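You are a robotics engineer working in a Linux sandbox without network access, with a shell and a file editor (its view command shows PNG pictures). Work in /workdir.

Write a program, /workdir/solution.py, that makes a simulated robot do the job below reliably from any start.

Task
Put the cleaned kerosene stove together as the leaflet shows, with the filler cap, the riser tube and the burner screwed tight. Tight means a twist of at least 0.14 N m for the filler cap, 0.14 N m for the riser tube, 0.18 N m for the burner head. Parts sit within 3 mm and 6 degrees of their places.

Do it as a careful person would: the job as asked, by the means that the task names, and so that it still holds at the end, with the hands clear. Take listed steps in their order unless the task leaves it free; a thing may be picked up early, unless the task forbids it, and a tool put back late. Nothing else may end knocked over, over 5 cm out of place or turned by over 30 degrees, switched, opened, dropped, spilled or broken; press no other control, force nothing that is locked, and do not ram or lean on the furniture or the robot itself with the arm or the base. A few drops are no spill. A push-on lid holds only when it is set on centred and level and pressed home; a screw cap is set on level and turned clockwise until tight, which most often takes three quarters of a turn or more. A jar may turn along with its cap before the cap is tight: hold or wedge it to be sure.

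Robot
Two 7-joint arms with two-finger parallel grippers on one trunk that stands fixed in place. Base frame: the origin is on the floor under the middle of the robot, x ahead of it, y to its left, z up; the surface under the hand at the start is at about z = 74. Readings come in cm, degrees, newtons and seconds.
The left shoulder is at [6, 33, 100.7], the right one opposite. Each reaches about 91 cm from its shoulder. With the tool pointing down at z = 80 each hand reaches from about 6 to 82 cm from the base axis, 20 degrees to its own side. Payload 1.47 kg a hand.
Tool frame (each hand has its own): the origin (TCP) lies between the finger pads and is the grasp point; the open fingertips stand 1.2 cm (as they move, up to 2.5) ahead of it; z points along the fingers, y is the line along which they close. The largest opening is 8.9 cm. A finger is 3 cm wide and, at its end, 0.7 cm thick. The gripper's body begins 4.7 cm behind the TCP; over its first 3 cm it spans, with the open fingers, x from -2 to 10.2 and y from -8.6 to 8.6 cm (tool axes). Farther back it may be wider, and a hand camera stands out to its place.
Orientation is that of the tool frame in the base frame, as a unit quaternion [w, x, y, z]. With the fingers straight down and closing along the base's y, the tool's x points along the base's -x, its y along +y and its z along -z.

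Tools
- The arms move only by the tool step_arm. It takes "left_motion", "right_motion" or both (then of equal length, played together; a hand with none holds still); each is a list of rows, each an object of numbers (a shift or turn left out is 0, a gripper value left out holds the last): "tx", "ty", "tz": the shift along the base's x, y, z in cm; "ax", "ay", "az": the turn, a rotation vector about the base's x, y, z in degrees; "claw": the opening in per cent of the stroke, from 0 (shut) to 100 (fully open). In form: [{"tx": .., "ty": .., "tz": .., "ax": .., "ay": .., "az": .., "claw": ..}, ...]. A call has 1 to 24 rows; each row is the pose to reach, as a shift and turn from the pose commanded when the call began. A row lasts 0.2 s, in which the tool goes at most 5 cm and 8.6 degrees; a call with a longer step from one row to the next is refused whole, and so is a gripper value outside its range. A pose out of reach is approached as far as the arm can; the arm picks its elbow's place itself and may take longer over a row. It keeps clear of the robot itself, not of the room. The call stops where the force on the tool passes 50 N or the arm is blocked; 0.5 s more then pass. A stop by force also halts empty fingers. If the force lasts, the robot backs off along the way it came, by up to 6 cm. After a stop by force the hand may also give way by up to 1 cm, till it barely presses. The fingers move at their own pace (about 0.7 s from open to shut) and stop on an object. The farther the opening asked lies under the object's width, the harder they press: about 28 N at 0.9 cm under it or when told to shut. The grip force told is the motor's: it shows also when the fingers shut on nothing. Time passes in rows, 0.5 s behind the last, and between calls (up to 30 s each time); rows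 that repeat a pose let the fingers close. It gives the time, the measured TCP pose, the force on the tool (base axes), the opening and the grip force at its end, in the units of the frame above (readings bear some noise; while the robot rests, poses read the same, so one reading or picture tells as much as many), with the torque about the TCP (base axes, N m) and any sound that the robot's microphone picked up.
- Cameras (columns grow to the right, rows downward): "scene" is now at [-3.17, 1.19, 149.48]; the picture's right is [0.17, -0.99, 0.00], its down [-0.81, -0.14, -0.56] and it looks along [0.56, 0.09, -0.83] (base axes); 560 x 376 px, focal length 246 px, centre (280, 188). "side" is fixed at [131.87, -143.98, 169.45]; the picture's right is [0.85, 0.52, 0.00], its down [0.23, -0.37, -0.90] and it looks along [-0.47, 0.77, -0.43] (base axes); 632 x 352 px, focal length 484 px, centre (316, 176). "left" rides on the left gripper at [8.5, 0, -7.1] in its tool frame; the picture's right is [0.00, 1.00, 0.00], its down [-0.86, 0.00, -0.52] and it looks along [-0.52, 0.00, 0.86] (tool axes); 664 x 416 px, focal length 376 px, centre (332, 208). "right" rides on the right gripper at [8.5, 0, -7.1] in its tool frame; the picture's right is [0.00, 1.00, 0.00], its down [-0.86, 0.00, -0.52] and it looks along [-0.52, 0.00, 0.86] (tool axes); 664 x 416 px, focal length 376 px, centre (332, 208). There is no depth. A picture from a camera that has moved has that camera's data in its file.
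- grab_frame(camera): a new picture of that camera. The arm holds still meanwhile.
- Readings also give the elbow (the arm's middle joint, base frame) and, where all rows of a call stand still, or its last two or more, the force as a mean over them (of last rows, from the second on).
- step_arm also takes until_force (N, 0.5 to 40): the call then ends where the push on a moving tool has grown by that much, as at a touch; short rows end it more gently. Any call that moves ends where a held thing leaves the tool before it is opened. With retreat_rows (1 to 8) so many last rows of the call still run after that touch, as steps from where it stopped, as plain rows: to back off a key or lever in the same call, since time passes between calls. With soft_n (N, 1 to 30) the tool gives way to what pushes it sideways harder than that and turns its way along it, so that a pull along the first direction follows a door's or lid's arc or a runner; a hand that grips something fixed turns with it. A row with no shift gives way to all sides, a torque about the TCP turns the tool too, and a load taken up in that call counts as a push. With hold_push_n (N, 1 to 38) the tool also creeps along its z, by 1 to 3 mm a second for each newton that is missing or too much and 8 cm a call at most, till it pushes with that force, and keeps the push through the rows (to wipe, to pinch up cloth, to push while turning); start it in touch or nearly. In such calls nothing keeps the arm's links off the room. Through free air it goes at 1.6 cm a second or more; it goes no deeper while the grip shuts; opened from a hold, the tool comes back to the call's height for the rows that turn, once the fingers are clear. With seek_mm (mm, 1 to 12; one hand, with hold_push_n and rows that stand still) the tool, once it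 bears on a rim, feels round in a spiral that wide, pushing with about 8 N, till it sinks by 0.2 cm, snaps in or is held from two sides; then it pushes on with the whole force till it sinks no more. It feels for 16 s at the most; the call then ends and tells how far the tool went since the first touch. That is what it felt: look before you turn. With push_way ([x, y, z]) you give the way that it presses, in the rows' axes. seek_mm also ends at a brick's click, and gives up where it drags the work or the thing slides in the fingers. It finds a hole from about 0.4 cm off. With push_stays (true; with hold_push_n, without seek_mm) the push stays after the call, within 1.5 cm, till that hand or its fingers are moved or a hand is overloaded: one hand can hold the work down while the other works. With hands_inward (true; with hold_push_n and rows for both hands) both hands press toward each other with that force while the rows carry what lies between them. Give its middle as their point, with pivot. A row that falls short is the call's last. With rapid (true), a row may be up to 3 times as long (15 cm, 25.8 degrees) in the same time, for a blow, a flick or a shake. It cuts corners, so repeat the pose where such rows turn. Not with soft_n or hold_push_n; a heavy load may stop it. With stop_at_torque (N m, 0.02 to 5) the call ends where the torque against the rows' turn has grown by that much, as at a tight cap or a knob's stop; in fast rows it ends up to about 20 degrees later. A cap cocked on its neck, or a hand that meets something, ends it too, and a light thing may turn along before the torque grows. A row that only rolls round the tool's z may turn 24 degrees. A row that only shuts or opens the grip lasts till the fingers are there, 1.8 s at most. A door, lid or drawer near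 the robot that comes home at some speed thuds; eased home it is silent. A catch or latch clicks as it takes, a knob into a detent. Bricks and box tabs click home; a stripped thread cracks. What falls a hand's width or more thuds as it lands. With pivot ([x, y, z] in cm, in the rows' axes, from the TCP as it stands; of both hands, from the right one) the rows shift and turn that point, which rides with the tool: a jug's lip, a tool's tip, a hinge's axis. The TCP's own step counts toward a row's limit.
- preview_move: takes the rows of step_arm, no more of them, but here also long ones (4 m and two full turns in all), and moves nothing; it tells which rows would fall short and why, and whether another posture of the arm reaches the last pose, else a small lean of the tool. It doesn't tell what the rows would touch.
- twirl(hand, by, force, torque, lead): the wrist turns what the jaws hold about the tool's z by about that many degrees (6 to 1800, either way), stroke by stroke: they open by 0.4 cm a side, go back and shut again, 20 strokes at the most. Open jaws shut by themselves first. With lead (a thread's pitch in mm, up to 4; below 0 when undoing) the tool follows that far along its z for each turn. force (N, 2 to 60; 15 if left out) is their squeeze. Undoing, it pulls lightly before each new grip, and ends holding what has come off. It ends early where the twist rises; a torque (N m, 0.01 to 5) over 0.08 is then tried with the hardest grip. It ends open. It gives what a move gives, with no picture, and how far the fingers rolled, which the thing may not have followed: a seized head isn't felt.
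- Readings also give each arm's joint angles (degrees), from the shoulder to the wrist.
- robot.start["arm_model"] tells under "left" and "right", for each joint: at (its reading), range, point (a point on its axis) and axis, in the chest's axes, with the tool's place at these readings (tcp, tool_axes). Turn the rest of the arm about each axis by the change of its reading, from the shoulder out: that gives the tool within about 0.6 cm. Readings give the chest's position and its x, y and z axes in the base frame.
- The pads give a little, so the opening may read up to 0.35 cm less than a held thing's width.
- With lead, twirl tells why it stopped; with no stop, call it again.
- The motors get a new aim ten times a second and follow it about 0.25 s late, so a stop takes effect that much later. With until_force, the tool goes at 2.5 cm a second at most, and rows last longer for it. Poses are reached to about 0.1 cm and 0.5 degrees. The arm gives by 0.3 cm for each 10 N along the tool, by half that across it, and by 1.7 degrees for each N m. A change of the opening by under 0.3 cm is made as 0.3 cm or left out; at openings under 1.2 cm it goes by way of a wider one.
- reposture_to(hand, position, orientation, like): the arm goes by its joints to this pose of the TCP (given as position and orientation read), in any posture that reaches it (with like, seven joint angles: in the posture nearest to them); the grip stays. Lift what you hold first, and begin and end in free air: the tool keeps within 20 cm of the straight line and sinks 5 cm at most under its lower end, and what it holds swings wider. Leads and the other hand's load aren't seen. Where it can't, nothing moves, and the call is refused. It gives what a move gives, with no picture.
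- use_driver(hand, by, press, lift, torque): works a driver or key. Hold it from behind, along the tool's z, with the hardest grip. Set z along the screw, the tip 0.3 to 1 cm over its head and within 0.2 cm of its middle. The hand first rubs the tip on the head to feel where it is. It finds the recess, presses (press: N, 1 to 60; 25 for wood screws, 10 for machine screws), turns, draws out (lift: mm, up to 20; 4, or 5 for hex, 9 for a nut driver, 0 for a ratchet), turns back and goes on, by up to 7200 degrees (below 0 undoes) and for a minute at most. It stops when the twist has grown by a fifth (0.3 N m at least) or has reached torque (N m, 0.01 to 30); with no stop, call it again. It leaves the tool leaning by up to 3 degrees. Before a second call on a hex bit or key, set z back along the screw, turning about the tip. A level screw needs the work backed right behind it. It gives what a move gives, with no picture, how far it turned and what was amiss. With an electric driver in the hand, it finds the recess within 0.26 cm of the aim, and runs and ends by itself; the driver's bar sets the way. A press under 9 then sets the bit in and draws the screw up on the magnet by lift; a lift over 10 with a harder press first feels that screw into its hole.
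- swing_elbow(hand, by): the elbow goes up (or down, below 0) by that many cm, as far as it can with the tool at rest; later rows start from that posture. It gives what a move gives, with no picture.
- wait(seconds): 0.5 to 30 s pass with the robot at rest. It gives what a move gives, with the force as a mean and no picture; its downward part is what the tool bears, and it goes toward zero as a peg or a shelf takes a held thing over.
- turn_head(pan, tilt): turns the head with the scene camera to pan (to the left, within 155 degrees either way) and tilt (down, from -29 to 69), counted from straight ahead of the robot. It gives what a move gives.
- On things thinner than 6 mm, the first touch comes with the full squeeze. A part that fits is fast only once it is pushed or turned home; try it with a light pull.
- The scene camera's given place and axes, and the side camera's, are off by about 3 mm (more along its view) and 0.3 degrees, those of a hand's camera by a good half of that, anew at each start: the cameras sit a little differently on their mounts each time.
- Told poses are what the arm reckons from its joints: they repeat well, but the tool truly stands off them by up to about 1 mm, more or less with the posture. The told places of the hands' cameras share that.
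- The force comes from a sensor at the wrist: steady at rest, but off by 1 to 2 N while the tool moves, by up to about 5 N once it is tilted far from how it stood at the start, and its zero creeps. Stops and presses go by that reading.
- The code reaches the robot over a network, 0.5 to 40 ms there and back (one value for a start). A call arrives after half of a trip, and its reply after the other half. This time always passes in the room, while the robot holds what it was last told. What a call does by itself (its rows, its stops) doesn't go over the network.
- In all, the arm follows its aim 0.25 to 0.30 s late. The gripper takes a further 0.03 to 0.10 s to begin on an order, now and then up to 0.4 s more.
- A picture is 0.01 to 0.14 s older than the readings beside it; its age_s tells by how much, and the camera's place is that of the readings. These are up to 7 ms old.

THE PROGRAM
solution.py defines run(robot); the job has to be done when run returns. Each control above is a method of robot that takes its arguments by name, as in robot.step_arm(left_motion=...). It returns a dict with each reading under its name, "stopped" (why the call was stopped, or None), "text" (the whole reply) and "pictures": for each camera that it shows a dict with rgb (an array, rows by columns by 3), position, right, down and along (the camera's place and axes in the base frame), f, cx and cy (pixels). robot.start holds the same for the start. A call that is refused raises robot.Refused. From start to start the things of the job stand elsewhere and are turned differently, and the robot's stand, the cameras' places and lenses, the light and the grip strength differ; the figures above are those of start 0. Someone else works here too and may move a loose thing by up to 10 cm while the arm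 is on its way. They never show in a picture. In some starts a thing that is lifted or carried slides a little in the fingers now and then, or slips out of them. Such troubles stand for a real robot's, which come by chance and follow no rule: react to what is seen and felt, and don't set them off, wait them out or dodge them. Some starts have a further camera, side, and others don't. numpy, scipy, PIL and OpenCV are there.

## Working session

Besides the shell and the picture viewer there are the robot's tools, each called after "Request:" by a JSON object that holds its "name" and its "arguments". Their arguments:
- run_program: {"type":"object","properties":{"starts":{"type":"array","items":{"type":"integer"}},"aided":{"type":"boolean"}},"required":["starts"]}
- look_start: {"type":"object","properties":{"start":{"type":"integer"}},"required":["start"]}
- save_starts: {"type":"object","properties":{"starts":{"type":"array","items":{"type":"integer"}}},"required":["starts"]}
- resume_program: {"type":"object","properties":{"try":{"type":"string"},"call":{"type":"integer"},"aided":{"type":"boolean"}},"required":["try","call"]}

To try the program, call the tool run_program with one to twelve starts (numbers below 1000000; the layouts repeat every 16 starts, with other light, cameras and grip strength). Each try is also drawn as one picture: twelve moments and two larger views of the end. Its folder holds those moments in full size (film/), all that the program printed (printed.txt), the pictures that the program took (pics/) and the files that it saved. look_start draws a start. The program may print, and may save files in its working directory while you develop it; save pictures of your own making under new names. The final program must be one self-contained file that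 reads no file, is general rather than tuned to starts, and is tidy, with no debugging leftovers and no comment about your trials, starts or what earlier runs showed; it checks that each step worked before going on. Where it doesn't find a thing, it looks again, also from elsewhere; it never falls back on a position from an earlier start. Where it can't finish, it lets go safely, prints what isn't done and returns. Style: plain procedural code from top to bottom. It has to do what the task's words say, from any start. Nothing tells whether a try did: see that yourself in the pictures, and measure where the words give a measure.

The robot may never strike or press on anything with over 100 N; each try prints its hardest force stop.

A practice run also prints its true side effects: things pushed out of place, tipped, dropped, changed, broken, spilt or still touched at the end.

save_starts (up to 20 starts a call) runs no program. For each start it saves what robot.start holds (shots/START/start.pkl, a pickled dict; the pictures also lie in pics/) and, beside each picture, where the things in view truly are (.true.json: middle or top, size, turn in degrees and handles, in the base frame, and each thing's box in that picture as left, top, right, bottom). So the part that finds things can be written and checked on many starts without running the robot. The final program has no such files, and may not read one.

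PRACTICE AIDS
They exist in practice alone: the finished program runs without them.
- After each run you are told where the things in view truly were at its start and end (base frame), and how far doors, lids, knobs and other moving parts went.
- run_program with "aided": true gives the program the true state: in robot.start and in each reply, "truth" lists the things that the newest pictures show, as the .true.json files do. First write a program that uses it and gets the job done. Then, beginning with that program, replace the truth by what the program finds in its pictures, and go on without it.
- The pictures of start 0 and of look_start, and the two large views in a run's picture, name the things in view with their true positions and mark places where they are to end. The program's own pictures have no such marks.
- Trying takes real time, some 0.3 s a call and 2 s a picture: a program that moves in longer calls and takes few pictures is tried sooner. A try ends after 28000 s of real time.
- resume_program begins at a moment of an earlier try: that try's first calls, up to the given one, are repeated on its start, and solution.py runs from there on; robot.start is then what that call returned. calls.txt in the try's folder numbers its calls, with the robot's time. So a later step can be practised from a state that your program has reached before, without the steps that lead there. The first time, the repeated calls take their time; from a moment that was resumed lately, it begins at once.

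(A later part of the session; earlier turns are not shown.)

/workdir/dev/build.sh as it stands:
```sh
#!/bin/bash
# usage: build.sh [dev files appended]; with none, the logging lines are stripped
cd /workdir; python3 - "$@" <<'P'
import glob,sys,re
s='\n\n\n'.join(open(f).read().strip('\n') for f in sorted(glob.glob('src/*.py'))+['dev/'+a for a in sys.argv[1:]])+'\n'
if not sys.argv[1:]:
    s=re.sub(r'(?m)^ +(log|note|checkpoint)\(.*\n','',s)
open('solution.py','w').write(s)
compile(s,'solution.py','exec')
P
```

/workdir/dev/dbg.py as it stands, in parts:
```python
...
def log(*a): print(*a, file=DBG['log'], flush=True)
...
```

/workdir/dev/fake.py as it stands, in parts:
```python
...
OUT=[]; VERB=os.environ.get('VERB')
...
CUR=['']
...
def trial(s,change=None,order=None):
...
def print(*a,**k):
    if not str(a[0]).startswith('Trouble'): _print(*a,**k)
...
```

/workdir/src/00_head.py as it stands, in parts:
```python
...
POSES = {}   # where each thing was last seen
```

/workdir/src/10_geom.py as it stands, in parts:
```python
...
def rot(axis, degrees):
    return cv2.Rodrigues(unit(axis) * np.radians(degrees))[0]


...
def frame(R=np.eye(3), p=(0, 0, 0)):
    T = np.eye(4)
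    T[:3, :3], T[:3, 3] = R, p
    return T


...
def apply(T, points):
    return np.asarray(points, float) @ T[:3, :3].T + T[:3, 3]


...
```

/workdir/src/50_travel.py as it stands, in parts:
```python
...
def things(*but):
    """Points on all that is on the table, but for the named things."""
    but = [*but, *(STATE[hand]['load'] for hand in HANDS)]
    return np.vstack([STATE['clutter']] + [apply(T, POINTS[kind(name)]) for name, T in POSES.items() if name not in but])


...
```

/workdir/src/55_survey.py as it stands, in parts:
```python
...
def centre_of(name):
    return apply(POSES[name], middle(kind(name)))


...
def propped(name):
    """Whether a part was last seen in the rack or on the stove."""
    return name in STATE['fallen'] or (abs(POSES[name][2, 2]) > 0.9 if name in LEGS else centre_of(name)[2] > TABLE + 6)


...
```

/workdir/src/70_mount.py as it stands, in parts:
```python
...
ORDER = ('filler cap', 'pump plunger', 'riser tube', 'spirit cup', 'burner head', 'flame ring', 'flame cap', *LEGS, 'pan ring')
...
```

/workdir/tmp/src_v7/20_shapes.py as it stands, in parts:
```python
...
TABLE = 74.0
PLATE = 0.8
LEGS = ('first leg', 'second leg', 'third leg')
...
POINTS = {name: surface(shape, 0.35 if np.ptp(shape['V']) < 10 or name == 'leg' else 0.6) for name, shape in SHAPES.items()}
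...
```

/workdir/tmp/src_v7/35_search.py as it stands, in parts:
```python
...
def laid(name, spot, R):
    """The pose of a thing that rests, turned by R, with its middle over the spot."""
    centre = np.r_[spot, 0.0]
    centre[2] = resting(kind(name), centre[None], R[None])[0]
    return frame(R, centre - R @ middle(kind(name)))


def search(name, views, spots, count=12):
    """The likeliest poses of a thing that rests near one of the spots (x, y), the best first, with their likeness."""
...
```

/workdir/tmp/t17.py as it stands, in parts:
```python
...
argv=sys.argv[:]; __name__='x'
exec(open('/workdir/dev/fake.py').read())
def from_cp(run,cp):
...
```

```bash
cd /workdir && cat > dev/stress.py <<'P'
# kinematic stress test: layouts with the tank and the parts shifted at random. usage: stress.py "layouts" seed share
import sys
argv=sys.argv[:]; __name__='x'
exec(open('/workdir/dev/fake.py').read())
_rb=roundabout
def roundabout(h,a,b,t):
    w=_rb(h,a,b,t); OUT.append(f"(RB {CUR[0][:6]} {len(w) if w else None})"); return w
for s in eval(argv[1]):
    rng=np.random.default_rng(1000*int(argv[2])+s)
    def change(name):
        if name==ORDER[0]:
            T=POSES['tank']; POSES['tank']=frame(rot(Z,rng.normal(0,2))@T[:3,:3],T[:3,3]+[*rng.normal(0,.4,2),0])
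        if name in LEGS or propped(name): return
        far=10 if rng.random()<float(argv[3]) else 0.4
        for _ in range(50):
            spot=centre_of(name)[:2]+(rot(Z,rng.uniform(0,360))@X)[:2]*far*rng.uniform(.4,1)
            T=laid(name,spot,rot(Z,rng.normal(0,3*far))@POSES[name][:3,:3])
            p=things(name); p=p[p[:,2]>TABLE+PLATE+.9]
            if cKDTree(p[:,:2]).query(apply(T,POINTS[name])[:,:2])[0].min()>0.5 and spot[0]>25:
                POSES[name]=T
                if far>1: OUT.append(f'{{{name[:7]} {spot.round()}}}')
                return
    print(trial(s,change),flush=True)
P
export OMP_NUM_THREADS=1
nohup python3 dev/stress.py "range(0,8)" 1 0.3 > tmp/s1.txt 2>&1 &
nohup python3 dev/stress.py "range(8,16)" 1 0.3 > tmp/s2.txt 2>&1 &
sleep 570; cat tmp/s1.txt tmp/s2.txt | cut -c1-300
```

```text
0: sim 716s 422 calls cpu 101s {filler  [ 33. -21.]} <l180> {riser t [ 31. -21.]} <l180> <l180> {flame c [35. -8.]} {pan rin [51. -9.]}
1: sim 752s 444 calls cpu 174s <r180> {pump pl [36. 37.]} [riser t r m0.05 w2.64 t17 L90 VIA] [riser t l m0.06 w2.64 t35 L55] <r180> {spirit  [ 28. -19.]} {burner  [ 31. -10.]} <r180> {flame c [ 38. -22.]} {pan rin [ 47. -20.]}
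2: sim 727s 426 calls cpu 112s <l180> 
   ~~ arms close 0.7 filler cap right [34. 13. 89.] [ 24.  52. 112.] hand 2.8 hold_tank hold_tank go go 
   ~~ arms close 0.7 filler cap right [34. 13. 89.] [ 24.  52. 112.] hand 2.8 mount mount tighten release_tank {pump pl [39. 41.]} (q4 169 pump p) (q4 170 pump p) {riser t [ 37. -28.]} <l180> {spirit  [ 32. -16.]} <r180> {flame r [50. -2.]}
3: sim 741s 433 calls cpu 95s <l120> {riser t [ 37. -46.]} [riser t r m0.18 w2.64 t39 L55] <l180> {spirit  [ 30. -26.]} {burner  [ 44. -14.]} <l180>
8: sim 681s 416 calls cpu 89s <r180> 
   ~~ arms close 0.0 filler cap right [49.  9. 85.] [39.  7. 80.] hand 2.7 persist mount mount tighten 
   ~~ arms close 0.0 filler cap right [49.  9. 85.] [39.  7. 80.] hand 2.7 persist mount mount tighten 
   ~~ arms close -0.0 filler cap right [49.  9. 85.] [39.  7. 80.] hand 2.7 persist mount mount tighten 
   ~~ arms close -0.0 filler cap right [49.  9. 85.] [39.  7. 80.] hand 2.7 persist mount mount tighten 
   ~~ arms close 0.6 filler cap right [49.  9. 85.] [39.  7. 80.] hand 2.8 persist mount mount tighten 
   ~~ arms close 0.7 filler cap right [49.  9. 85.] [39.  7. 80.] hand 2.8 persist mount mount tighten 
   ~~ arms close 0.7 filler cap right [49.  9. 85.] [39.  7. 80.] hand 2.8 persist mount mount tighten 
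   ~~ arms close 0.7 filler cap right [49.  9. 85.] [39.  7. 80.] hand 2.8 persist mount mount tighten 
   ~~ arms close 0.7 filler cap right [49.  9. 85.] [39.  7. 80.] hand 2.8 persist mount mount tighten {pump pl [57. 54.]} {riser t [ 26. -19.]} <l180> <r180> {pan rin [ 46. -11.]}
9: sim 596s 362 calls cpu 132s {filler  [ 38. -27.]} <l120> {riser t [ 36. -27.]} 
   !! there is no way to take the riser tube 
   !! there is no way to take the riser tube 
   !! there is no way to take the riser tube 
   FAILED riser tube <l180> {flame r [ 35. -10.]}
10: sim 735s 430 calls cpu 116s <l180> <r180> {burner  [ 45. -12.]} <r180> {flame r [46. -1.]} {flame c [ 45. -27.]}
11: sim 746s 446 calls cpu 208s {filler  [ 46. -32.]} <l180> {pump pl [53. 46.]} (q4 166 pump p) {riser t [ 33. -34.]} [riser t l m0.25 w2.64 t4 L90 VIA] [riser t l m0.1 w2.64 t35 L55] <l150> (q4 176 riser ) {burner  [51. -2.]} <l180> (q4 176 burner) {flame r [34. -8.]} {flame c [ 33. -14.]}
```

```bash
cd /workdir && python3 - <<'P'
import glob,re,numpy as np
n=0
for f in sorted(glob.glob('runs/0[12][0-9]_*/log.txt')+glob.glob('runs/03*/log.txt')):
    if f[5:8] in('027','030'): continue
    last={}; took=set(); n+=1
    for l in open(f):
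        m=re.match(r'\s+seen (.*?) ([-\d.]+) \[(.*?)\]',l)
        t=re.match(r'took (.*?) (True|False)',l)
        if t: took.add(t[1])
        if m:
            p=np.array(m[3].split(),float)
            if m[1] in last and m[1] not in took and np.linalg.norm(p-last[m[1]][0])>1.5 and float(m[2])>.35 and last[m[1]][1]>.3: print(f[5:-8],m[1],last[m[1]][0].round(),'->',p.round(),m[2])
            last[m[1]]=p,float(m[2])
print(n)
P
sleep 300; cat tmp/s1.txt tmp/s2.txt | grep -v "arms close 0\.[5-9]" | cut -c1-300 | grep -A6 "^[4-7]:\|^1[2-5]:"
```

```text
023_start19 filler cap [ 44. -29.  76.] -> [ 47. -28.  76.] 0.77
023_start29 flame ring [ 36. -17.  76.] -> [ 27. -16.  76.] 0.63
56
4: sim 723s 425 calls cpu 103s <r180> {riser t [ 34. -19.]} [riser t r m0.0 w2.64 t40 L55] <l180> <l180> {flame r [31. -4.]} {flame c [30. -8.]}
5: sim 721s 424 calls cpu 81s <l180> {riser t [ 37. -29.]} [riser t r m0.02 w2.64 t39 L55] <l180> <l180>
6: sim 724s 429 calls cpu 93s {filler  [ 47. -31.]} <r180> [riser t l m-0.18 w2.64 t28 L65] <r180> {spirit  [ 30. -11.]} <l180> {flame c [ 45. -25.]} {pan rin [ 53. -16.]}
7: sim 762s 446 calls cpu 118s {filler  [ 44. -31.]} [filler  r m0.8 w2.86 t0 L0 VIA] <l180> {pump pl [57. 46.]} [riser t l m-0.05 w2.64 t40 L55] <l180> <l180> {flame c [ 48. -14.]}
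8: sim 681s 416 calls cpu 89s <r180> 
   ~~ arms close 0.0 filler cap right [49.  9. 85.] [39.  7. 80.] hand 2.7 persist mount mount tighten 
   ~~ arms close 0.0 filler cap right [49.  9. 85.] [39.  7. 80.] hand 2.7 persist mount mount tighten 
   ~~ arms close -0.0 filler cap right [49.  9. 85.] [39.  7. 80.] hand 2.7 persist mount mount tighten 
   ~~ arms close -0.0 filler cap right [49.  9. 85.] [39.  7. 80.] hand 2.7 persist mount mount tighten 
9: sim 596s 362 calls cpu 132s {filler  [ 38. -27.]} <l120> {riser t [ 36. -27.]} 
--
12: sim 725s 425 calls cpu 92s <r180> {pump pl [72. 49.]} {riser t [ 33. -23.]} <r180> {spirit  [ 43. -22.]} <r180>
13: sim 763s 447 calls cpu 147s <r180> {riser t [ 36. -33.]} <l180> [burner  r m0.21 w5.36 t45 L135 VIA] (q4 171 burner) [burner  l m0.13 w5.36 t67 L50] (q4 171 burner) <r180> {flame r [ 39. -14.]} {pan rin [ 51. -16.]}
14: sim 721s 428 calls cpu 88s <r180> [riser t r m-0.34 w2.64 t71 L55] <r180> {spirit  [ 27. -10.]} <r180> {pan rin [ 46. -24.]}
```

```bash
cd /workdir && for f in runs/02[2-6]*/log.txt runs/02[89]*/log.txt runs/031*/log.txt; do awk -v r=${f:5:13} '/^took/{t=NR; n=0} /^[0-9]+ (step|repo)/{n++; last=$0} /TROUBLE.*slipped/{match(last,/p\[[^]]*\]/); printf "%s %s after %d calls at %s -> ", r, $3" "$4, n, substr(last,RSTART,RLENGTH); w=1} w&&/^  seen/&&!/tank/{print $0; w=0} END{if(w)print "?"}' $f; done | cut -c1-190; cat tmp/s2.txt | grep "^15"| cut -c1-250
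```

```text
025_start22/l pan ring after 1 calls at p[ 45.74  13.52 101.97] -> ?
031_start112/ flame cap after 6 calls at p[49.62 11.7  95.04] ->   seen flame cap 0.65 [49.52 11.91 91.37] tilt 0.8 
031_start121/ riser tube after 2 calls at p[ 33.25 -10.34  83.92] ->   seen riser tube 0.67 [ 32.45 -12.1   76.12] tilt 90.0 
031_start121/ flame cap after 2 calls at p[ 42.09  12.13 101.22] ->   seen flame cap 0.59 [42.23 11.94 91.38] tilt 0.1 
031_start121/ third leg after 1 calls at p[39.87 32.79 96.87] ->   seen third leg 0.54 [39.92 34.14 84.3 ] tilt 2.6 91.8
```

```bash
cd /workdir && pkill -f stress.py; cp -r src tmp/src_v8; dev/build.sh dbg.py drop.py
```

```text
(no output)
```

Request:
{"name": "run_program", "arguments": {"starts": [129,130,133,135,139,143], "aided": true}}

```text
start 129: the program ran to its end; ended at 1828 s after 858 calls; force stops 0; side effects: none; picture: runs/032_start129/film.png
truly, at the start (base frame, cm): stove tank middle [43.2, 1.7, 79.4], turned 2.0 degrees; spirit cup middle [34.4, -26.3, 75.4], turned -64.0 degrees; flame ring middle [42.0, -17.5, 75.7], turned -90.0 degrees; flame cap middle [41.0, -26.0, 75.9], turned -90.0 degrees; pump plunger middle [32.7, 32.9, 77.6], turned -111.0 degrees; stove leg middle [44.6, 23.9, 84.3], turned -76.0 degrees; stove leg middle [50.0, 25.2, 84.3], turned -76.0 degrees; stove leg middle [55.3, 26.5, 84.3], turned -76.0 degrees; pan ring middle [54.0, -25.0, 76.1], turned -90.0 degrees; filler cap middle [41.0, -34.0, 75.6], turned -90.0 degrees; riser tube middle [34.2, -42.7, 75.2], turned 67.0 degrees; burner head middle [33.4, -14.2, 77.2], turned 45.0 degrees; burner parts board middle [46.5, -25.0, 74.8], turned -90.0 degrees; leg rack middle [52.4, 27.9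, 75.9], turned -76.0 degrees; yellow school t-shirt middle [77.9, 17.0, 77.5], its own corners (two of the hem, then the upper outer ends) [[69.8, 17.5, 74.2], [77.4, 19.3, 74.1], [79.5, 7.2, 74.1], [71.8, 24.3, 74.3]], the middle of its top edge [87.1, 11.7, 74.2], 17% lying open; stove leaflet middle [79.2, -32.1, 87.3], turned -102.0 degrees
truly, at the end (base frame, cm): stove tank middle [43.2, 1.4, 79.4], turned 2.0 degrees; spirit cup middle [43.1, 1.3, 86.4], turned -74.0 degrees; flame ring middle [43.2, 1.4, 90.5], turned -30.0 degrees; flame cap middle [43.2, 1.3, 91.4], turned -55.0 degrees; pump plunger middle [43.5, -7.7, 83.7], turned 77.0 degrees; stove leg middle [36.9, -2.6, 85.1], turned -148.0 degrees; stove leg middle [49.9, -2.3, 85.1], turned -29.0 degrees; pan ring middle [54.0, -25.0, 76.1], turned -90.0 degrees; filler cap middle [48.3, 4.4, 82.2], turned -39.0 degrees; riser tube middle [43.2, 1.3, 84.8], turned -86.0 degrees; burner head middle [43.2, 1.3, 88.6], turned 31.0 degrees
Trouble: the filler cap slipped out of the fingers.
Trouble: the pump plunger slipped out of the fingers.
Trouble: the pump plunger slipped out of the fingers.
Trouble: the spirit cup slipped out of the fingers.
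Trouble: the flame ring slipped out of the fingers.
Trouble: the second leg slipped out of the fingers.
Trouble: there is no way to take the second leg.
Trouble: there is no way to take the second leg.
Trouble: there is no way to take the second leg.
Trouble: there is no way to take the second leg.
Trouble: the third leg slipped out of the fingers.
Trouble: the right hand did not get through.
Trouble: the fingers missed the third leg.
The stove is put together.

start 130: the program ran to its end; ended at 1596 s after 783 calls; force stops 0; side effects: none; picture: runs/032_start130/film.png
truly, at the start (base frame, cm): stove tank middle [47.4, 9.6, 79.4], turned -101.0 degrees; spirit cup middle [33.5, -20.0, 75.4], turned -90.0 degrees; flame ring middle [46.3, -6.6, 75.5], turned -74.0 degrees; flame cap middle [40.3, -22.9, 75.9], turned 136.0 degrees; pump plunger middle [42.2, 36.2, 78.4], turned 59.0 degrees; stove leg middle [37.5, 29.7, 84.3], turned -84.0 degrees; stove leg middle [43.0, 30.3, 84.3], turned -84.0 degrees; stove leg middle [48.4, 30.8, 84.3], turned -84.0 degrees; pan ring middle [54.0, -20.0, 76.1], turned -90.0 degrees; filler cap middle [41.0, -29.0, 75.6], turned -90.0 degrees; riser tube middle [33.5, -28.5, 77.1], turned -90.0 degrees; burner head middle [37.7, -11.4, 77.2], turned 28.0 degrees; leg rack middle [45.7, 32.6, 75.9], turned -84.0 degrees; burner parts board middle [46.5, -20.0, 74.8], turned -90.0 degrees; yellow school t-shirt middle [77.9, 22.0, 77.5], its own corners (two of the hem, then the upper outer ends) [[69.8, 22.5, 74.2], [77.4, 24.3, 74.1], [79.5, 12.2, 74.1], [71.8, 29.3, 74.3]], the middle of its top edge [87.1, 16.7, 74.2], 17% lying open
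truly, at the end (base frame, cm): stove tank middle [47.0, 9.2, 79.4], turned -102.0 degrees; spirit cup middle [46.9, 9.2, 86.4], turned -54.0 degrees; flame ring middle [47.0, 9.1, 90.5], turned -25.0 degrees; flame cap middle [62.6, -2.6, 75.1], turned 140.0 degrees; pump plunger middle [38.1, 11.1, 83.7], turned -67.0 degrees; stove leg middle [44.7, 16.3, 85.1], turned 108.0 degrees; stove leg middle [54.2, 7.5, 85.1], turned -12.0 degrees; stove leg middle [42.0, 3.7, 85.1], turned -132.0 degrees; pan ring middle [46.9, 9.2, 93.8], turned -53.0 degrees; filler cap middle [48.8, 3.5, 82.2], turned -39.0 degrees; riser tube middle [47.0, 9.2, 84.8], turned -45.0 degrees; burner head middle [47.0, 9.2, 88.6], turned 39.0 degrees
Trouble: the pump plunger slipped out of the fingers.
Trouble: the right hand did not get through.
Trouble: the place of the pump plunger was not found.
Trouble: the flame cap slipped out of the fingers.
Trouble: there is no way to take the flame cap.
Trouble: there is no way to take the flame cap.
Trouble: there is no way to take the flame cap.
Trouble: there is no way to take the flame cap.
Trouble: the first leg slipped out of the fingers.
Trouble: the pan ring slipped out of the fingers.
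The stove is put together.

start 133: the program ran to its end; ended at 1044 s after 482 calls; force stops 0; side effects: none; picture: runs/032_start133/film.png
truly, at the start (base frame, cm): stove tank middle [51.7, 13.3, 79.4], turned -64.0 degrees; spirit cup middle [41.7, -13.7, 75.4], turned -136.0 degrees; flame ring middle [52.0, -7.5, 75.7], turned -90.0 degrees; flame cap middle [51.0, -16.0, 75.9], turned -90.0 degrees; pump plunger middle [70.2, 38.4, 77.6], turned 160.0 degrees; stove leg middle [47.1, 35.4, 84.3], turned -90.0 degrees; stove leg middle [52.6, 35.4, 84.3], turned -90.0 degrees; stove leg middle [58.1, 35.4, 84.3], turned -90.0 degrees; pan ring middle [64.0, -15.0, 76.1], turned -90.0 degrees; filler cap middle [51.0, -24.0, 75.6], turned -90.0 degrees; riser tube middle [40.9, -22.5, 76.1], turned -127.0 degrees; burner head middle [40.7, -4.7, 77.2], turned -32.0 degrees; burner parts board middle [56.5, -15.0, 74.8], turned -90.0 degrees; leg rack middle [55.6, 37.4, 75.9], turned -90.0 degrees
truly, at the end (base frame, cm): stove tank middle [51.9, 13.3, 79.4], turned -64.0 degrees; spirit cup middle [41.7, -13.7, 75.4], turned -137.0 degrees; flame ring middle [52.3, -7.6, 75.7], turned -93.0 degrees; flame cap middle [51.0, -16.0, 75.9], turned -90.0 degrees; pump plunger middle [43.8, 9.3, 83.7], turned 112.0 degrees; stove leg middle [45.7, 17.5, 85.1], turned 146.0 degrees; stove leg middle [58.5, 16.7, 85.1], turned 26.0 degrees; stove leg middle [51.4, 5.8, 85.1], turned -94.0 degrees; pan ring middle [51.9, 13.3, 93.8], turned -72.0 degrees; filler cap middle [56.8, 10.0, 82.2], turned -64.0 degrees; riser tube middle [52.3, -7.5, 76.5], turned -15.0 degrees; burner head middle [40.7, -4.7, 77.2], turned -32.0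 degrees
Trouble: the filler cap slipped out of the fingers.
Trouble: the pump plunger slipped out of the fingers.
Trouble: the riser tube slipped out of the fingers.
Trouble: there is no way to take the riser tube.
Trouble: there is no way to take the riser tube.
Trouble: there is no way to take the riser tube.
Trouble: there is no way to take the riser tube.
Trouble: the first leg slipped out of the fingers.
Trouble: the third leg slipped out of the fingers.
Trouble: the pan ring slipped out of the fingers.
The stove is put together.

start 135: the program ran to its end; ended at 1468 s after 780 calls; force stops 0; side effects: none; picture: runs/032_start135/film.png
truly, at the start (base frame, cm): stove tank middle [58.4, 12.7, 79.4], turned 13.0 degrees; spirit cup middle [43.5, -15.0, 75.4], turned -90.0 degrees; flame ring middle [52.0, -7.5, 75.7], turned -90.0 degrees; flame cap middle [50.9, -18.4, 75.9], turned -28.0 degrees; pump plunger middle [59.7, 42.4, 78.4], turned 118.0 degrees; stove leg middle [48.2, 35.6, 84.3], turned -91.0 degrees; stove leg middle [53.7, 35.5, 84.3], turned -91.0 degrees; stove leg middle [59.2, 35.5, 84.3], turned -91.0 degrees; pan ring middle [64.0, -15.0, 76.1], turned -90.0 degrees; filler cap middle [52.1, -25.7, 75.6], turned -5.0 degrees; riser tube middle [47.0, -26.2, 76.1], turned -24.0 degrees; burner head middle [43.5, -6.5, 77.2], turned -90.0 degrees; burner parts board middle [56.5, -15.0, 74.8], turned -90.0 degrees; leg rack middle [56.7, 37.5, 75.9], turned -91.0 degrees
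truly, at the end (base frame, cm): stove tank middle [62.2, 13.8, 79.4], turned 1.0 degrees; spirit cup middle [62.2, 13.7, 86.4], turned 6.0 degrees; flame ring middle [62.2, 13.8, 90.5], turned 170.0 degrees; flame cap middle [62.2, 13.7, 91.4], turned 107.0 degrees; pump plunger middle [62.2, 4.7, 83.7], turned 77.0 degrees; stove leg middle [55.5, 10.0, 82.5], turned -149.0 degrees; stove leg middle [62.1, 21.3, 85.1], turned 91.0 degrees; stove leg middle [68.6, 10.1, 85.1], turned -29.0 degrees; pan ring middle [64.0, -15.0, 76.1], turned -90.0 degrees; filler cap middle [67.3, 16.8, 82.2], turned -94.0 degrees; riser tube middle [62.2, 13.7, 84.8], turned -138.0 degrees; burner head middle [62.2, 13.7, 88.6], turned -89.0 degrees
Trouble: the right hand did not get through.
Trouble: the right hand did not get through.
Trouble: the filler cap slipped out of the fingers.
Trouble: the spirit cup slipped out of the fingers.
Trouble: the flame ring slipped out of the fingers.
Trouble: the flame cap slipped out of the fingers.
Trouble: the third leg does not sit in its place.
Trouble: the third leg is no longer where it was seen.
Trouble: the fingers missed the third leg.
Trouble: there is no way to take the third leg.
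Trouble: there is no way to take the third leg.
The stove is put together.

start 139: the program ran to its end; ended at 1675 s after 833 calls; force stops 0; side effects: none; picture: runs/032_start139/film.png
truly, at the start (base frame, cm): stove tank middle [34.9, 11.3, 79.4], turned -89.0 degrees; spirit cup middle [26.6, -22.5, 75.4], turned -13.0 degrees; flame ring middle [37.0, -12.5, 75.7], turned -90.0 degrees; flame cap middle [35.2, -22.6, 75.9], turned -49.0 degrees; pump plunger middle [57.6, 41.0, 75.1], turned -80.0 degrees; stove leg middle [33.8, 30.2, 84.3], turned -86.0 degrees; stove leg middle [39.3, 30.6, 84.3], turned -86.0 degrees; stove leg middle [44.8, 30.9, 84.3], turned -86.0 degrees; pan ring middle [49.0, -20.0, 76.1], turned -90.0 degrees; filler cap middle [36.0, -31.1, 75.6], turned 150.0 degrees; riser tube middle [29.3, -29.2, 76.1], turned 29.0 degrees; burner head middle [45.0, -4.3, 76.1], turned -132.0 degrees; burner parts board middle [41.5, -20.0, 74.8], turned -90.0 degrees; leg rack middle [42.2, 32.8, 75.9], turned -86.0 degrees; yellow school t-shirt middle [72.9, 22.0, 77.5], its own corners (two of the hem, then the upper outer ends) [[64.8, 22.5, 74.2], [72.4, 24.3, 74.1], [74.5, 12.2, 74.1], [66.8, 29.3, 74.3]], the middle of its top edge [82.1, 16.7, 74.2], 17% lying open
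truly, at the end (base frame, cm): stove tank middle [34.8, 11.1, 79.4], turned -89.0 degrees; spirit cup middle [34.8, 11.1, 86.4], turned 9.0 degrees; flame ring middle [34.7, 11.2, 90.5], turned -77.0 degrees; flame cap middle [34.8, 11.1, 91.4], turned -8.0 degrees; pump plunger middle [25.8, 10.9, 83.7], turned 168.0 degrees; stove leg middle [30.8, 17.5, 85.1], turned 122.0 degrees; stove leg middle [42.3, 11.3, 85.1], turned 1.0 degrees; stove leg middle [31.2, 4.5, 85.1], turned -119.0 degrees; pan ring middle [34.7, 11.0, 93.8], turned -26.0 degrees; filler cap middle [37.9, 6.0, 82.2], turned -141.0 degrees; riser tube middle [34.8, 11.1, 84.8], turned -105.0 degrees; burner head middle [34.8, 11.1, 88.6], turned -164.0 degrees
Trouble: the filler cap slipped out of the fingers.
Trouble: the pump plunger slipped out of the fingers.
Trouble: the right hand did not get through.
Trouble: the right hand did not get through.
Trouble: the flame cap slipped out of the fingers.
Trouble: the second leg slipped out of the fingers.
Trouble: the third leg slipped out of the fingers.
Trouble: the pan ring slipped out of the fingers.
The stove is put together.

start 143: the program ran to its end; ended at 1445 s after 744 calls; force stops 0; side effects: none; picture: runs/032_start143/film.png
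truly, at the start (base frame, cm): stove tank middle [50.4, 4.8, 79.4], turned 78.0 degrees; spirit cup middle [38.5, -25.0, 75.4], turned -90.0 degrees; flame ring middle [62.2, -11.5, 75.5], turned 12.0 degrees; flame cap middle [46.0, -26.0, 75.9], turned -90.0 degrees; pump plunger middle [61.0, 39.2, 77.6], turned -157.0 degrees; stove leg middle [45.3, 24.5, 84.3], turned -90.0 degrees; stove leg middle [50.8, 24.5, 84.3], turned -90.0 degrees; stove leg middle [56.3, 24.6, 84.3], turned -90.0 degrees; pan ring middle [59.0, -25.0, 76.1], turned -90.0 degrees; filler cap middle [44.4, -30.9, 75.6], turned -89.0 degrees; riser tube middle [41.1, -39.4, 75.3], turned -40.0 degrees; burner head middle [33.8, -10.2, 76.1], turned 128.0 degrees; burner parts board middle [51.5, -25.0, 74.8], turned -90.0 degrees; leg rack middle [53.8, 26.6, 75.9], turned -90.0 degrees
truly, at the end (base frame, cm): stove tank middle [50.5, 4.5, 79.4], turned 77.0 degrees; spirit cup middle [50.6, 4.5, 86.4], turned -73.0 degrees; flame ring middle [50.6, 4.6, 90.5], turned 66.0 degrees; flame cap middle [50.5, 4.5, 91.4], turned -21.0 degrees; pump plunger middle [59.3, 2.6, 83.7], turned 152.0 degrees; stove leg middle [52.8, -2.6, 85.1], turned -73.0 degrees; stove leg middle [43.3, 6.2, 85.1], turned 167.0 degrees; stove leg middle [55.5, 10.1, 85.1], turned 47.0 degrees; pan ring middle [50.7, 4.4, 93.8], turned 16.0 degrees; filler cap middle [48.7, 10.2, 82.2], turned -72.0 degrees; riser tube middle [50.5, 4.5, 84.8], turned 8.0 degrees; burner head middle [50.5, 4.5, 88.6], turned 126.0 degrees
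Trouble: the pump plunger slipped out of the fingers.
Trouble: the left hand did not get through.
Trouble: the left hand did not get through.
Trouble: the flame ring slipped out of the fingers.
Trouble: the flame cap slipped out of the fingers.
Trouble: the pan ring slipped out of the fingers.
Trouble: the pan ring slipped out of the fingers.
The stove is put together.
```

```bash
cd /workdir && dev/L 032_start135 "surveyed" | grep -v "guess\|in hand\|last look\|lowered\|twist\|^[0-9]* took\|checkpoint put" | cut -c1-190 | head -60
```

```text
26 == checkpoint surveyed call 26 t 42.8 01:22:03
30   seen filler cap 0.83 [ 52.13 -25.76  75.61] tilt 0.0 
30 plan right 0.21 2.86 4.9 tilt 30 lean 30 False
41    REFUSED reposture_to it found no way there; nothing moved
41       from [ 52.  42. -14.  83.  25.  28. 156.] to [  45.   43.    1.   62.   -1.   75. -146.] [52.1 15.1 92.2] [-0. -0. -1.] right hand would fall short: row 1 (row 1: j
42    REFUSED reposture_to it found no way there; nothing moved
42       from [ 52.  40. -16.  82.  24.  31. 158.] to [  45.   43.    1.   62.   -1.   75. -146.] [52.1 15.1 92.2] [-0. -0. -1.] right hand would fall short: row 1 (row 1: j
43    REFUSED reposture_to it found no way there; nothing moved
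43       from [ 53.  38. -17.  80.  23.  34. 159.] to [  46.   43.    1.   59.   -1.   77. -146.] [52.  15.4 93.7] [-0. -0. -1.] right hand would fall short: row 1 (row 1: j
44    REFUSED reposture_to it found no way there; nothing moved
44       from [ 53.  35. -18.  75.  21.  42. 161.] to [  46.   44.    1.   57.   -1.   80. -146.] [52.  15.3 95.2] [-0. -0. -1.] right hand would fall short: row 1 (row 1: j
45    REFUSED reposture_to it found no way there; nothing moved
45       from [ 51.  36. -19.  58.  19.  59. 165.] to [  46.   46.    1.   48.   -1.   86. -146.] [52.  15.8 98.2] [-0. -0. -1.] right hand would fall short: row 1 (row 1: j
46    REFUSED reposture_to it found no way there; nothing moved
46       from [ 50.  38. -19.  49.  18.  65. 166.] to [  54.   27.    0.   70.    0.   83. -139.] [ 41.9  16.  103.2] [-0. -0. -1.] right hand would fall short: row 1 (row 1
47    REFUSED reposture_to it found no way there; nothing moved
47       from [ 50.  35. -20.  49.  18.  68. 166.] to [  54.   28.    0.   66.    0.   86. -139.] [ 41.9  16.2 104.7] [-0. -0. -1.] right hand would fall short: row 1 (row 1
47 TROUBLE the right hand did not get through
51    REFUSED reposture_to it found no way there; nothing moved
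51       from [ 59.  41. -27.  70.  18.  73. 170.] to [  47.   44.   -3.   70.  -20.   46. -131.] [61.9 16.7 91.2] [ 0.45  0.06 -0.89] right hand would fall short: row 1 (ro
51    REFUSED reposture_to it found no way there; nothing moved
51       from [ 59.  41. -27.  70.  18.  73. 170.] to [  47.   44.   -3.   70.  -20.   46. -131.] [61.9 16.7 91.2] [ 0.45  0.06 -0.89] right hand would fall short: row 1 (ro
52    REFUSED reposture_to it found no way there; nothing moved
52       from [ 58.  40. -27.  66.  18.  78. 170.] to [  47.   43.   -3.   67.  -19.   50. -133.] [61.9 16.7 94.2] [ 0.45  0.06 -0.89] right hand would fall short: row 1 (ro
53    REFUSED reposture_to it found no way there; nothing moved
53       from [ 57.  40. -27.  60.  17.  83. 171.] to [  47.   42.   -2.   62.  -18.   55. -135.] [61.9 16.7 98.2] [ 0.45  0.06 -0.89] right hand would fall short: row 1 (ro
53    REFUSED reposture_to it found no way there; nothing moved
53       from [ 57.  40. -27.  60.  17.  83. 171.] to [  37.   38.   11.   67.  -14.   64. -156.] [58.1 13.5 97.2] [ 0.22  0.07 -0.97] every row is in reach
54    REFUSED reposture_to it found no way there; nothing moved
54       from [ 79.  58. -71.  64.  52.  76. 175.] to [  47.   43.   -2.   53.  -17.   63. -137.] [ 61.9  16.7 103.2] [ 0.45  0.06 -0.89] right hand would fall short: row 1 
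56 TROUBLE the right hand did not get through
59 DROP filler cap hover [62.79 16.76 86.2 ]
60 TROUBLE the filler cap slipped out of the fingers
67 LOCATED filler cap True [62.67 16.71 82.61] 1 true [([62.8, 16.7, 82.7], 0, 0.2)]
71   seen filler cap 0.59 [62.66 16.7  82.64] tilt 0.4 
71 plan left 0.79 2.86 4.9 tilt 0 lean 0 False
83   seen tank 0.05 [58.36 12.67 79.3 ] tilt 0.0 -76.4
87   seen tank 0.55 [62.06 13.51 79.31] tilt 0.0 -89.5
91   seen tank 0.39 [62.07 13.58 79.41] tilt 0.0 -89.3
95 turning 0.79 left 106 180 [62.19  3.75 84.71] [-0.01  0.64 -0.77] 2.14
100   seen tank 0.66 [62.08 13.49 79.32] tilt 0.0 -89.4
109   seen tank 0.55 [62.1  13.55 79.31] tilt 0.0 -89.4
109 CHECK filler cap 0.63 [0.01 0.03 0.55] 0.4
156 tightened filler cap [0.   0.   0.   0.   0.   0.   0.   0.21] height 0.07
162   seen tank 0.54 [62.06 13.58 79.32] tilt 0.0 -89.5
162 CHECK filler cap 0.63 [-0.02 -0.01 -0.04] 0.6
162 == checkpoint done filler cap call 162 t 337.8 01:29:32
167   seen pump plunger 0.69 [59.67 42.37 78.38] tilt 0.2 
167 plan left 0.45 2.38 4.4 tilt 40 lean 40 False
187   seen tank 0.62 [62.05 13.59 79.43] tilt 0.0 -89.3
196   seen tank 0.7 [62.1  13.7  79.28] tilt 0.0 -89.3
196 CHECK pump plunger 0.64 [-0.02  0.03  0.02] 0.2
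196 == checkpoint done pump plunger call 196 t 424.3 01:31:39
202   seen riser tube 0.74 [ 47.15 -26.47  76.18] tilt 89.9 
202 plan left 0.13 2.64 4.6 tilt 45 lean 45 False
220   seen tank 0.4 [62.15 13.82 79.44] tilt 0.0 -89.0
224 turning 0.71 left 76 180 [52.2   7.79 79.09] [ 0.66  0.39 -0.64] 1.2
230   seen tank 0.67 [62.1 13.7 79.3] tilt 0.0 -89.5
241   seen tank 0.55 [62.04 13.74 79.32] tilt 0.0 -89.5
241 CHECK riser tube 0.63 [-0.01  0.03  0.46] 0.1
```

```bash
cd /workdir && awk '/checkpoint done second leg/{on=1} on' runs/032_start135/log.txt | cut -c1-175 | head -75
```

```text
== checkpoint done second leg call 620 t 1264.7 01:54:39
621 repo l  p[ 42.45  45.25 100.45] f[ 0.3  0.4 -0.7] m[-0.1   0.04  0.01] g8.88/0 
622 look left
623 repo l  p[ 57.89  41.21 100.42] f[-0.6  0.2 -0.8] m[-0.08 -0.05  0.03] g8.88/0 
624 look left
  seen third leg 0.65 [48.17 35.57 84.27] tilt 1.6 90.0
plan left 0.79 0.48 2.5 tilt 2 lean 0 False
625 repo l  p[48.36 34.15 95.84] f[-0.1 -0.1 -0.5] m[ 0.   -0.01  0.02] g8.88/0 
626 step l  p[48.25 34.25 95.85] f[-0.1 -0.1 -0.4] m[ 0.01 -0.01  0.02] g3.49/0 
627 look left
  last look 0.69 [-0.04 -0.02 -0.06] 0.4
628 step l  p[48.12 34.11 94.27] f[-0.3 -0.2 -0.5] m[ 0.01 -0.03  0.02] g2.48/0 
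629 step l {'until_force': 4} p[48.17 34.06 90.75] f[-0.1  0.  -0.5] m[-0.01 -0.01  0.02] g2.48/0 
630 step l  p[48.16 34.06 90.75] f[-0.6  0.  -0.1] m[-0.02  0.05  0.03] g0.48/21 
took third leg True 0.48 0.48 [ 0.04 -0.01  0.01]
631 step l  p[48.12 34.19 96.73] f[-0.5 -0.1 -1.3] m[ 0.   -0.06  0.02] g0.48/21 
632 step l  p[48.12 34.19 99.76] f[-0.4 -0.1 -1.3] m[ 0.   -0.05  0.02] g0.48/21 
633 repo l  p[ 54.17   9.07 103.03] f[-0.4 -0.2 -1.4] m[ 0.01 -0.04  0.02] g0.48/21 
634 step l  p[ 54.13   9.16 100.01] f[-0.4 -0.2 -1.1] m[ 0.01 -0.05  0.02] g0.48/21 
635 look left
in hand 0.72 [-0.01  0.    3.25] [ 0.01  0.06 -0.05]
636 step l  p[ 54.15   9.19 106.04] f[-0.3 -0.2 -1.5] m[ 0.01 -0.04  0.02] g0.48/21 
637 repo l  p[ 54.24   9.11 106.28] f[-0.4  0.  -1.4] m[-0.02 -0.05  0.02] g0.48/21 
638 step l  p[ 54.27   9.12 103.27] f[-0.5  0.1 -1.1] m[-0.03 -0.06  0.02] g0.48/21 
639 look left
in hand 0.73 [-0.06  0.01  0.02] [0.03 0.05 0.05]
  seen tank 0.48 [62.14 13.77 79.33] tilt 0.0 -89.5
640 step l  p[ 54.34   9.22 103.69] f[-0.3 -0.4 -1.3] m[ 0.04 -0.04  0.02] g0.48/21 
641 step l {'until_force': 3} p[54.32  9.18 95.73] f[-0.5 -0.5 -1.2] m[-0.02 -0.09  0.03] g0.48/21 stopped in row 22 (left hand): the force on the tool changed by as much as w
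  lowered 0.88
642 step l {'until_force': 8} p[54.33  9.17 95.72] f[-0.9 -1.1 -0.3] m[-0.01 -0.06  0.05] g0.48/21 stopped in row 4 (left hand): the force on the tool changed by as much as wa
  lowered 0.87
643 step l  p[54.24  9.29 98.74] f[-0.2 -0.4 -1.5] m[ 0.03 -0.02  0.02] g0.48/21 
644 step l {'until_force': 3} p[54.28  9.26 98.1 ] f[-0.1 -0.5  0. ] m[ 0.04 -0.1   0.02] g0.48/20 stopped in row 4 (left hand): the force on the tool changed by as much as wa
  lowered 3.25
645 step l  p[54.35  9.16 98.73] f[-0.5 -0.7 -1.2] m[ 0.08 -0.08  0.02] g0.48/21 
646 step l {'until_force': 3} p[54.35  9.12 95.86] f[-0.4 -0.8 -1.3] m[ 0.07 -0.08  0.03] g0.48/21 stopped in row 10 (left hand): the force on the tool changed by as much as w
  lowered 1.01
647 step l {'until_force': 8} p[54.37  9.08 95.84] f[-0.9 -0.2 -0.6] m[ 0.06 -0.08  0.05] g0.48/20 stopped in row 4 (left hand): the force on the tool changed by as much as wa
  lowered 0.99
648 step l  p[54.52  9.37 98.7 ] f[-0.1 -0.5 -1.3] m[ 0.06 -0.01  0.02] g0.48/20 
649 step l {'until_force': 3} p[54.56  9.36 98.09] f[ 0.1 -0.6 -0.2] m[ 0.09 -0.03  0.03] g0.48/20 stopped in row 4 (left hand): the force on the tool changed by as much as wa
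  lowered 3.24
650 step l  p[54.04  9.1  98.7 ] f[ 0.1 -0.5 -1.5] m[0.06 0.03 0.02] g0.48/22 
651 step l {'until_force': 3} p[54.12  9.07 98.07] f[-0.2 -0.2 -0.7] m[ 0.05 -0.09  0.02] g0.48/22 stopped in row 4 (left hand): the force on the tool changed by as much as wa
  lowered 3.22
652 step l  p[54.15  9.39 98.73] f[-0.2 -0.2 -1.5] m[ 0.01 -0.02  0.02] g0.48/21 
653 step l {'until_force': 3} p[54.21  9.37 98.07] f[-0.1 -0.1 -0.6] m[ 0.02 -0.04  0.02] g0.48/21 stopped in row 4 (left hand): the force on the tool changed by as much as wa
  lowered 3.22
654 step l  p[54.37  8.96 98.71] f[-0.1 -0.3 -1.4] m[ 0.02 -0.01  0.02] g0.48/21 
655 step l {'until_force': 3} p[54.38  9.05 98.04] f[-0.1 -0.2 -0.3] m[ 0.07 -0.06  0.02] g0.48/20 stopped in row 4 (left hand): the force on the tool changed by as much as wa
  lowered 3.19
656 step l {'until_force': 8} p[54.48  8.99 98.01] f[-0.1  0.  -0.2] m[ 0.07 -0.08  0.02] g0.53/21 stopped in row 4 (left hand): the force on the tool changed by as much as wa
  lowered 3.16
657 step l  p[54.44  9.46 98.76] f[-0.2 -0.4 -1.4] m[ 0.04 -0.02  0.02] g0.48/21 
658 step l {'until_force': 3} p[54.46  9.42 98.05] f[ 0.3 -0.2 -0.5] m[ 0.07 -0.04  0.02] g0.48/21 stopped in row 4 (left hand): the force on the tool changed by as much as wa
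  lowered 3.2
659 step l {'until_force': 8} p[54.5   9.39 98.04] f[-0.1 -0.1 -0.2] m[ 0.12 -0.13  0.02] g0.48/21 stopped in row 4 (left hand): the force on the tool changed by as much as wa
  lowered 3.19
660 step l  p[54.1   9.04 98.7 ] f[-0.3 -0.5 -1.2] m[ 0.07 -0.04  0.02] g0.48/21 
661 step l {'until_force': 3} p[54.12  9.02 98.01] f[ 0.2 -0.2 -0.6] m[ 0.07 -0.04  0.02] g0.48/22 stopped in row 4 (left hand): the force on the tool changed by as much as wa
  lowered 3.16
662 step l {'until_force': 8} p[54.21  9.01 98.03] f[-0.1  0.2 -0.2] m[ 0.11 -0.05  0.02] g0.48/21 stopped in row 3 (left hand): the force on the tool changed by as much as wa
  lowered 3.18
663 step l  p[54.5   9.24 98.72] f[-0.3 -0.3 -1.3] m[ 0.03 -0.04  0.02] g0.48/21 
664 step l {'until_force': 3} p[54.55  9.26 97.99] f[-0.1  0.  -0.2] m[ 0.03 -0.11  0.03] g0.48/21 stopped in row 4 (left hand): the force on the tool changed by as much as wa
  lowered 3.14
665 step l {'until_force': 8} p[54.57  9.28 97.98] f[ 0.2 -0.1 -0.2] m[ 0.09 -0.09  0.02] g0.48/20 stopped in row 4 (left hand): the force on the tool changed by as much as wa
  lowered 3.13
666 step l  p[53.92  9.1  98.69] f[ 0.  -0.2 -1.4] m[0.01 0.01 0.02] g0.48/21 
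667 step l {'until_force': 3} p[53.94  9.15 94.23] f[-0.9 -0.7 -1.2] m[-0.06  0.02  0.02] g0.48/21 
  lowered -0.62
668 step l  p[53.94  9.15 94.23] f[-0.4 -0.1 -0.3] m[ 0.   -0.04  0.02] g1.41/0 
669 step l  p[53.9   9.19 99.23] f[ 0.  -0.1 -0.5] m[0.   0.   0.02] g1.41/0 
== checkpoint put third leg call 669 t 1338.8 01:56:53
```

```bash
cd /workdir && cat dev/show.py | head -30; python3 - <<'P'
import glob,re,numpy as np
for f in sorted(glob.glob('runs/03[12]*/log.txt')):
    L=open(f).read().split('\n'); out=[]
    for i,l in enumerate(L):
        m=re.match(r'\s+seen tank [-\d.]+ \[(.*?)\]',l)
        if m: t=np.array(m[1].split(),float); first=True
        if l.startswith('took'): leg='leg' in l
        if l.startswith('in hand'): ih=l
        if l.startswith('  lowered') and leg and first:
            p=np.array(re.search(r'p\[(.*?)\]',L[i-1])[1].split(),float); out.append(f"{np.linalg.norm((p-t)[:2]):.2f}/{p[2]:.0f}/{l.split()[1]}"); first=False
    print(f[5:-8],*out)
P
awk '/LOCATED filler cap/{on=1} on' runs/032_start135/log.txt | cut -c1-150 | sed -n 6,26p; python3 dev/show.py 032_start135 635 639 671
```

```text
exec(open('/workdir/dev/data.py').read())
run=glob.glob('/workdir/runs/'+sys.argv[1]+'*')[0]; ims=[];lab=[]
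for a in sys.argv[2:]:
    k,*rest=a.split(':'); v,poses,load=pickle.load(open(f'{run}/v{int(k):03d}.pkl','rb'))
    v['rgb']=cv2.imdecode(v['rgb'],1).astype(np.float32); fing=[(finger_shape(v['gap']),v['tool']),(knuckle_shape(v['gap']),v['tool'])]
    items=[(SHAPES[kind(n)],T) for n,T in poses.items() if inside(v,project(v,apply(T,POINTS[kind(n)]))[0]).any()]
    v['hiders']=fing; v['fresh']=np.ones_like(v['rgb'][...,0]); v['mutual']=True
    if rest and rest[0]=='raw': items=[]; rest=rest[1:]
    if rest:
        c=np.array(eval(rest[0]),float); ims.append(overlay(v,items,c=c[:2],half=(c[2],c[2]*.75),scale=520/2/c[2],spacing=4))
    else: ims.append(overlay(v,items,c=np.array([332,208.]),half=(277,208),scale=520/2/277,spacing=5))
    lab.append(k)
sheet(ims,3,'/workdir/tmp/a.png',lab)
031_start112 9.23/92/-0.12 9.12/92/-0.53 9.37/92/-0.08
031_start115
031_start116 9.33/92/-0.07 9.35/92/-0.03 9.24/92/-0.12
031_start118 9.18/92/0.12 9.29/92/0.05 9.26/92/-0.05
031_start121 9.31/92/-0.14 9.12/92/0.1 9.21/92/0.1
031_start122 9.37/92/-0.13 9.07/92/-0.02 9.40/92/-0.05
031_start125 9.26/92/-0.07 9.29/92/0.05 9.25/92/-0.28
031_start126 9.38/92/-0.2 9.11/92/0.05 9.37/92/0.02
032_start129 9.44/92/-0.1 9.29/92/-0.03
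032_start130 9.35/92/0.03 9.19/92/-0.48 9.21/92/-0.08
032_start133 9.34/92/-0.1 9.25/92/-0.17 9.24/92/-0.16
032_start135 9.28/92/0.0 9.29/92/0.45 9.07/96/0.88
032_start139 9.44/92/-0.08 9.30/92/-0.02 9.06/92/-0.04
032_start143 9.24/92/0.02 9.26/92/0.61 9.43/92/0.08
  seen filler cap 0.59 [62.66 16.7  82.64] tilt 0.4 
plan left 0.79 2.86 4.9 tilt 0 lean 0 False
72 repo l  p[62.81 16.77 89.8 ] f[ 0.1  0.  -0.1] m[-0.01  0.01  0.01] g8.88/0 
73 step l  p[62.81 16.78 89.79] f[ 0.1  0.  -0.2] m[0.   0.   0.01] g5.88/0 
74 look left
  last look 0.55 [0.01 0.02 0.04] 0.0
75 step l  p[62.76 16.79 88.26] f[ 0.2 -0.3  0.1] m[0.04 0.02 0.01] g4.87/0 
76 step l {'until_force': 4} p[62.79 16.77 84.8 ] f[0.1 0.  0.1] m[0.   0.01 0.01] g4.87/0 
77 step l  p[62.79 16.77 84.81] f[ 0.2 -0.2  0.4] m[0.02 0.02 0.  ] g2.92/21 
took filler cap True 2.92 2.86 [ 0.01 -0.01 -0.01]
78 step l  p[62.83 16.78 90.84] f[ 0.2 -0.2 -0.8] m[0.02 0.02 0.01] g2.92/21 
79 repo l  p[62.83 16.76 88.24] f[ 0.4  0.3 -0.7] m[-0.06  0.04  0.  ] g2.83/20 
80 look left
in hand 0.46 [-0.07 -0.    0.48] [ 0.69 22.82 -0.14]
81 step l  p[62.81 16.78 91.24] f[ 0.  -0.1 -0.8] m[ 0.01 -0.02  0.  ] g2.83/20 
82 repo l  p[63.74 16.47 88.48] f[-0.8 -0.2 -0.7] m[ 0.01 -0.13 -0.05] g2.83/20 
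83 look left
in hand 0.52 [-0.02 -0.01  0.01] [ 0.49  0.17 -0.19]
  seen tank 0.05 [58.36 12.67 79.3 ] tilt 0.0 -76.4
84 repo l  p[ 64.55  10.22 102.02] f[-0.1  0.1 -0.8] m[-0.03 -0.02  0.01] g2.83/20 
85 look leftTraceback (most recent call last):
  File "/workdir/dev/show.py", line 4, in <module>
    k,*rest=a.split(':'); v,poses,load=pickle.load(open(f'{run}/v{int(k):03d}.pkl','rb'))
                                                   ~~~~^^^^^^^^^^^^^^^^^^^^^^^^^^^^^^^^^
FileNotFoundError: [Errno 2] No such file or directory: '/workdir/runs/032_start135/v671.pkl'
```

View /workdir/tmp/a.png

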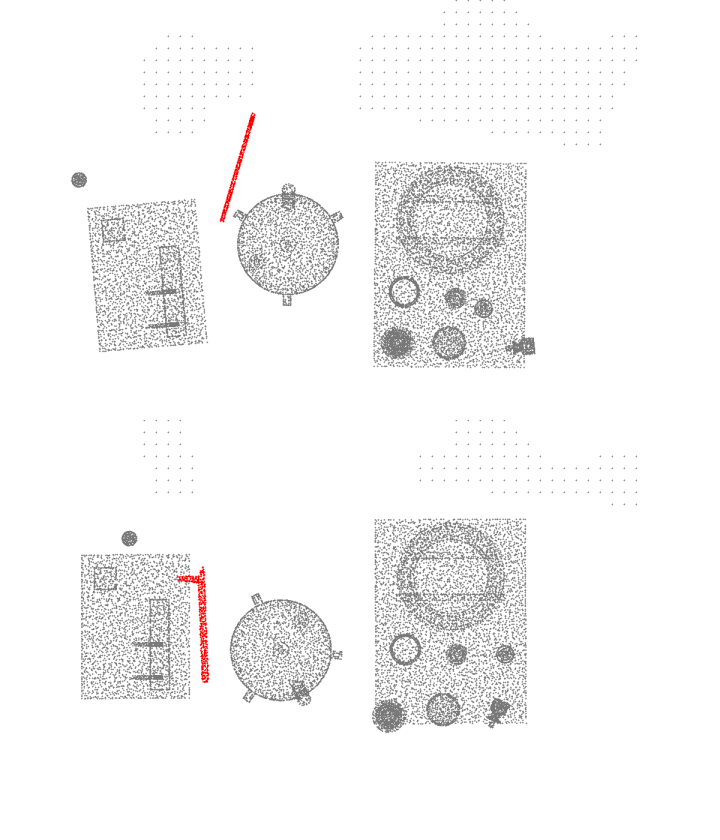

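```bash
cd /workdir && awk '/checkpoint put third leg/{on=1} on' runs/032_start135/log.txt | grep -v "step l\|repo\|guess" | cut -c1-150 | head -24; python3 dev/show.py 032_start135 635 639 $(ls runs/032_start135/v67*.pkl | head -1 | sed 's/.*v\([0-9]*\).pkl/\1/')
```

```text
== checkpoint put third leg call 669 t 1338.8 01:56:53
672 look left
674 look left
  seen tank 0.49 [62.12 13.81 79.34] tilt 0.0 -89.3
CHECK third leg 0.17 [0.11 0.06 0.1 ] 1.1
TROUBLE the third leg does not sit in its place
676 look left
678 look left
  seen third leg 0.41 [55.68 10.23 85.23] tilt 1.2 30.7
plan right 0.66 0.48 2.5 tilt 1 lean 0 False
682 step r  p[54.48  9.44 96.77] f[-1.1  0.4  0.2] m[-0.06 -0.16  0.  ] g3.49/0 
683 look right
  last look 0.15 [-0.04 -0.03 -0.03] 0.6
TROUBLE the third leg is no longer where it was seen
684 step r  p[54.49  9.41 99.75] f[-0.8  0.3 -0.2] m[-0.04 -0.12  0.  ] g3.49/0 
688 look left
690 look left
  seen third leg 0.42 [55.73 10.29 85.2 ] tilt 1.9 30.6
plan left 0.65 0.48 2.5 tilt 22 lean 20 False
693 look left
  last look 0.24 [ 0.07 -0.09  0.05] 0.2
took third leg True 0.0 0.48 [-0.03 -0.01  0.05]
TROUBLE the fingers missed the third leg
702 look left
```

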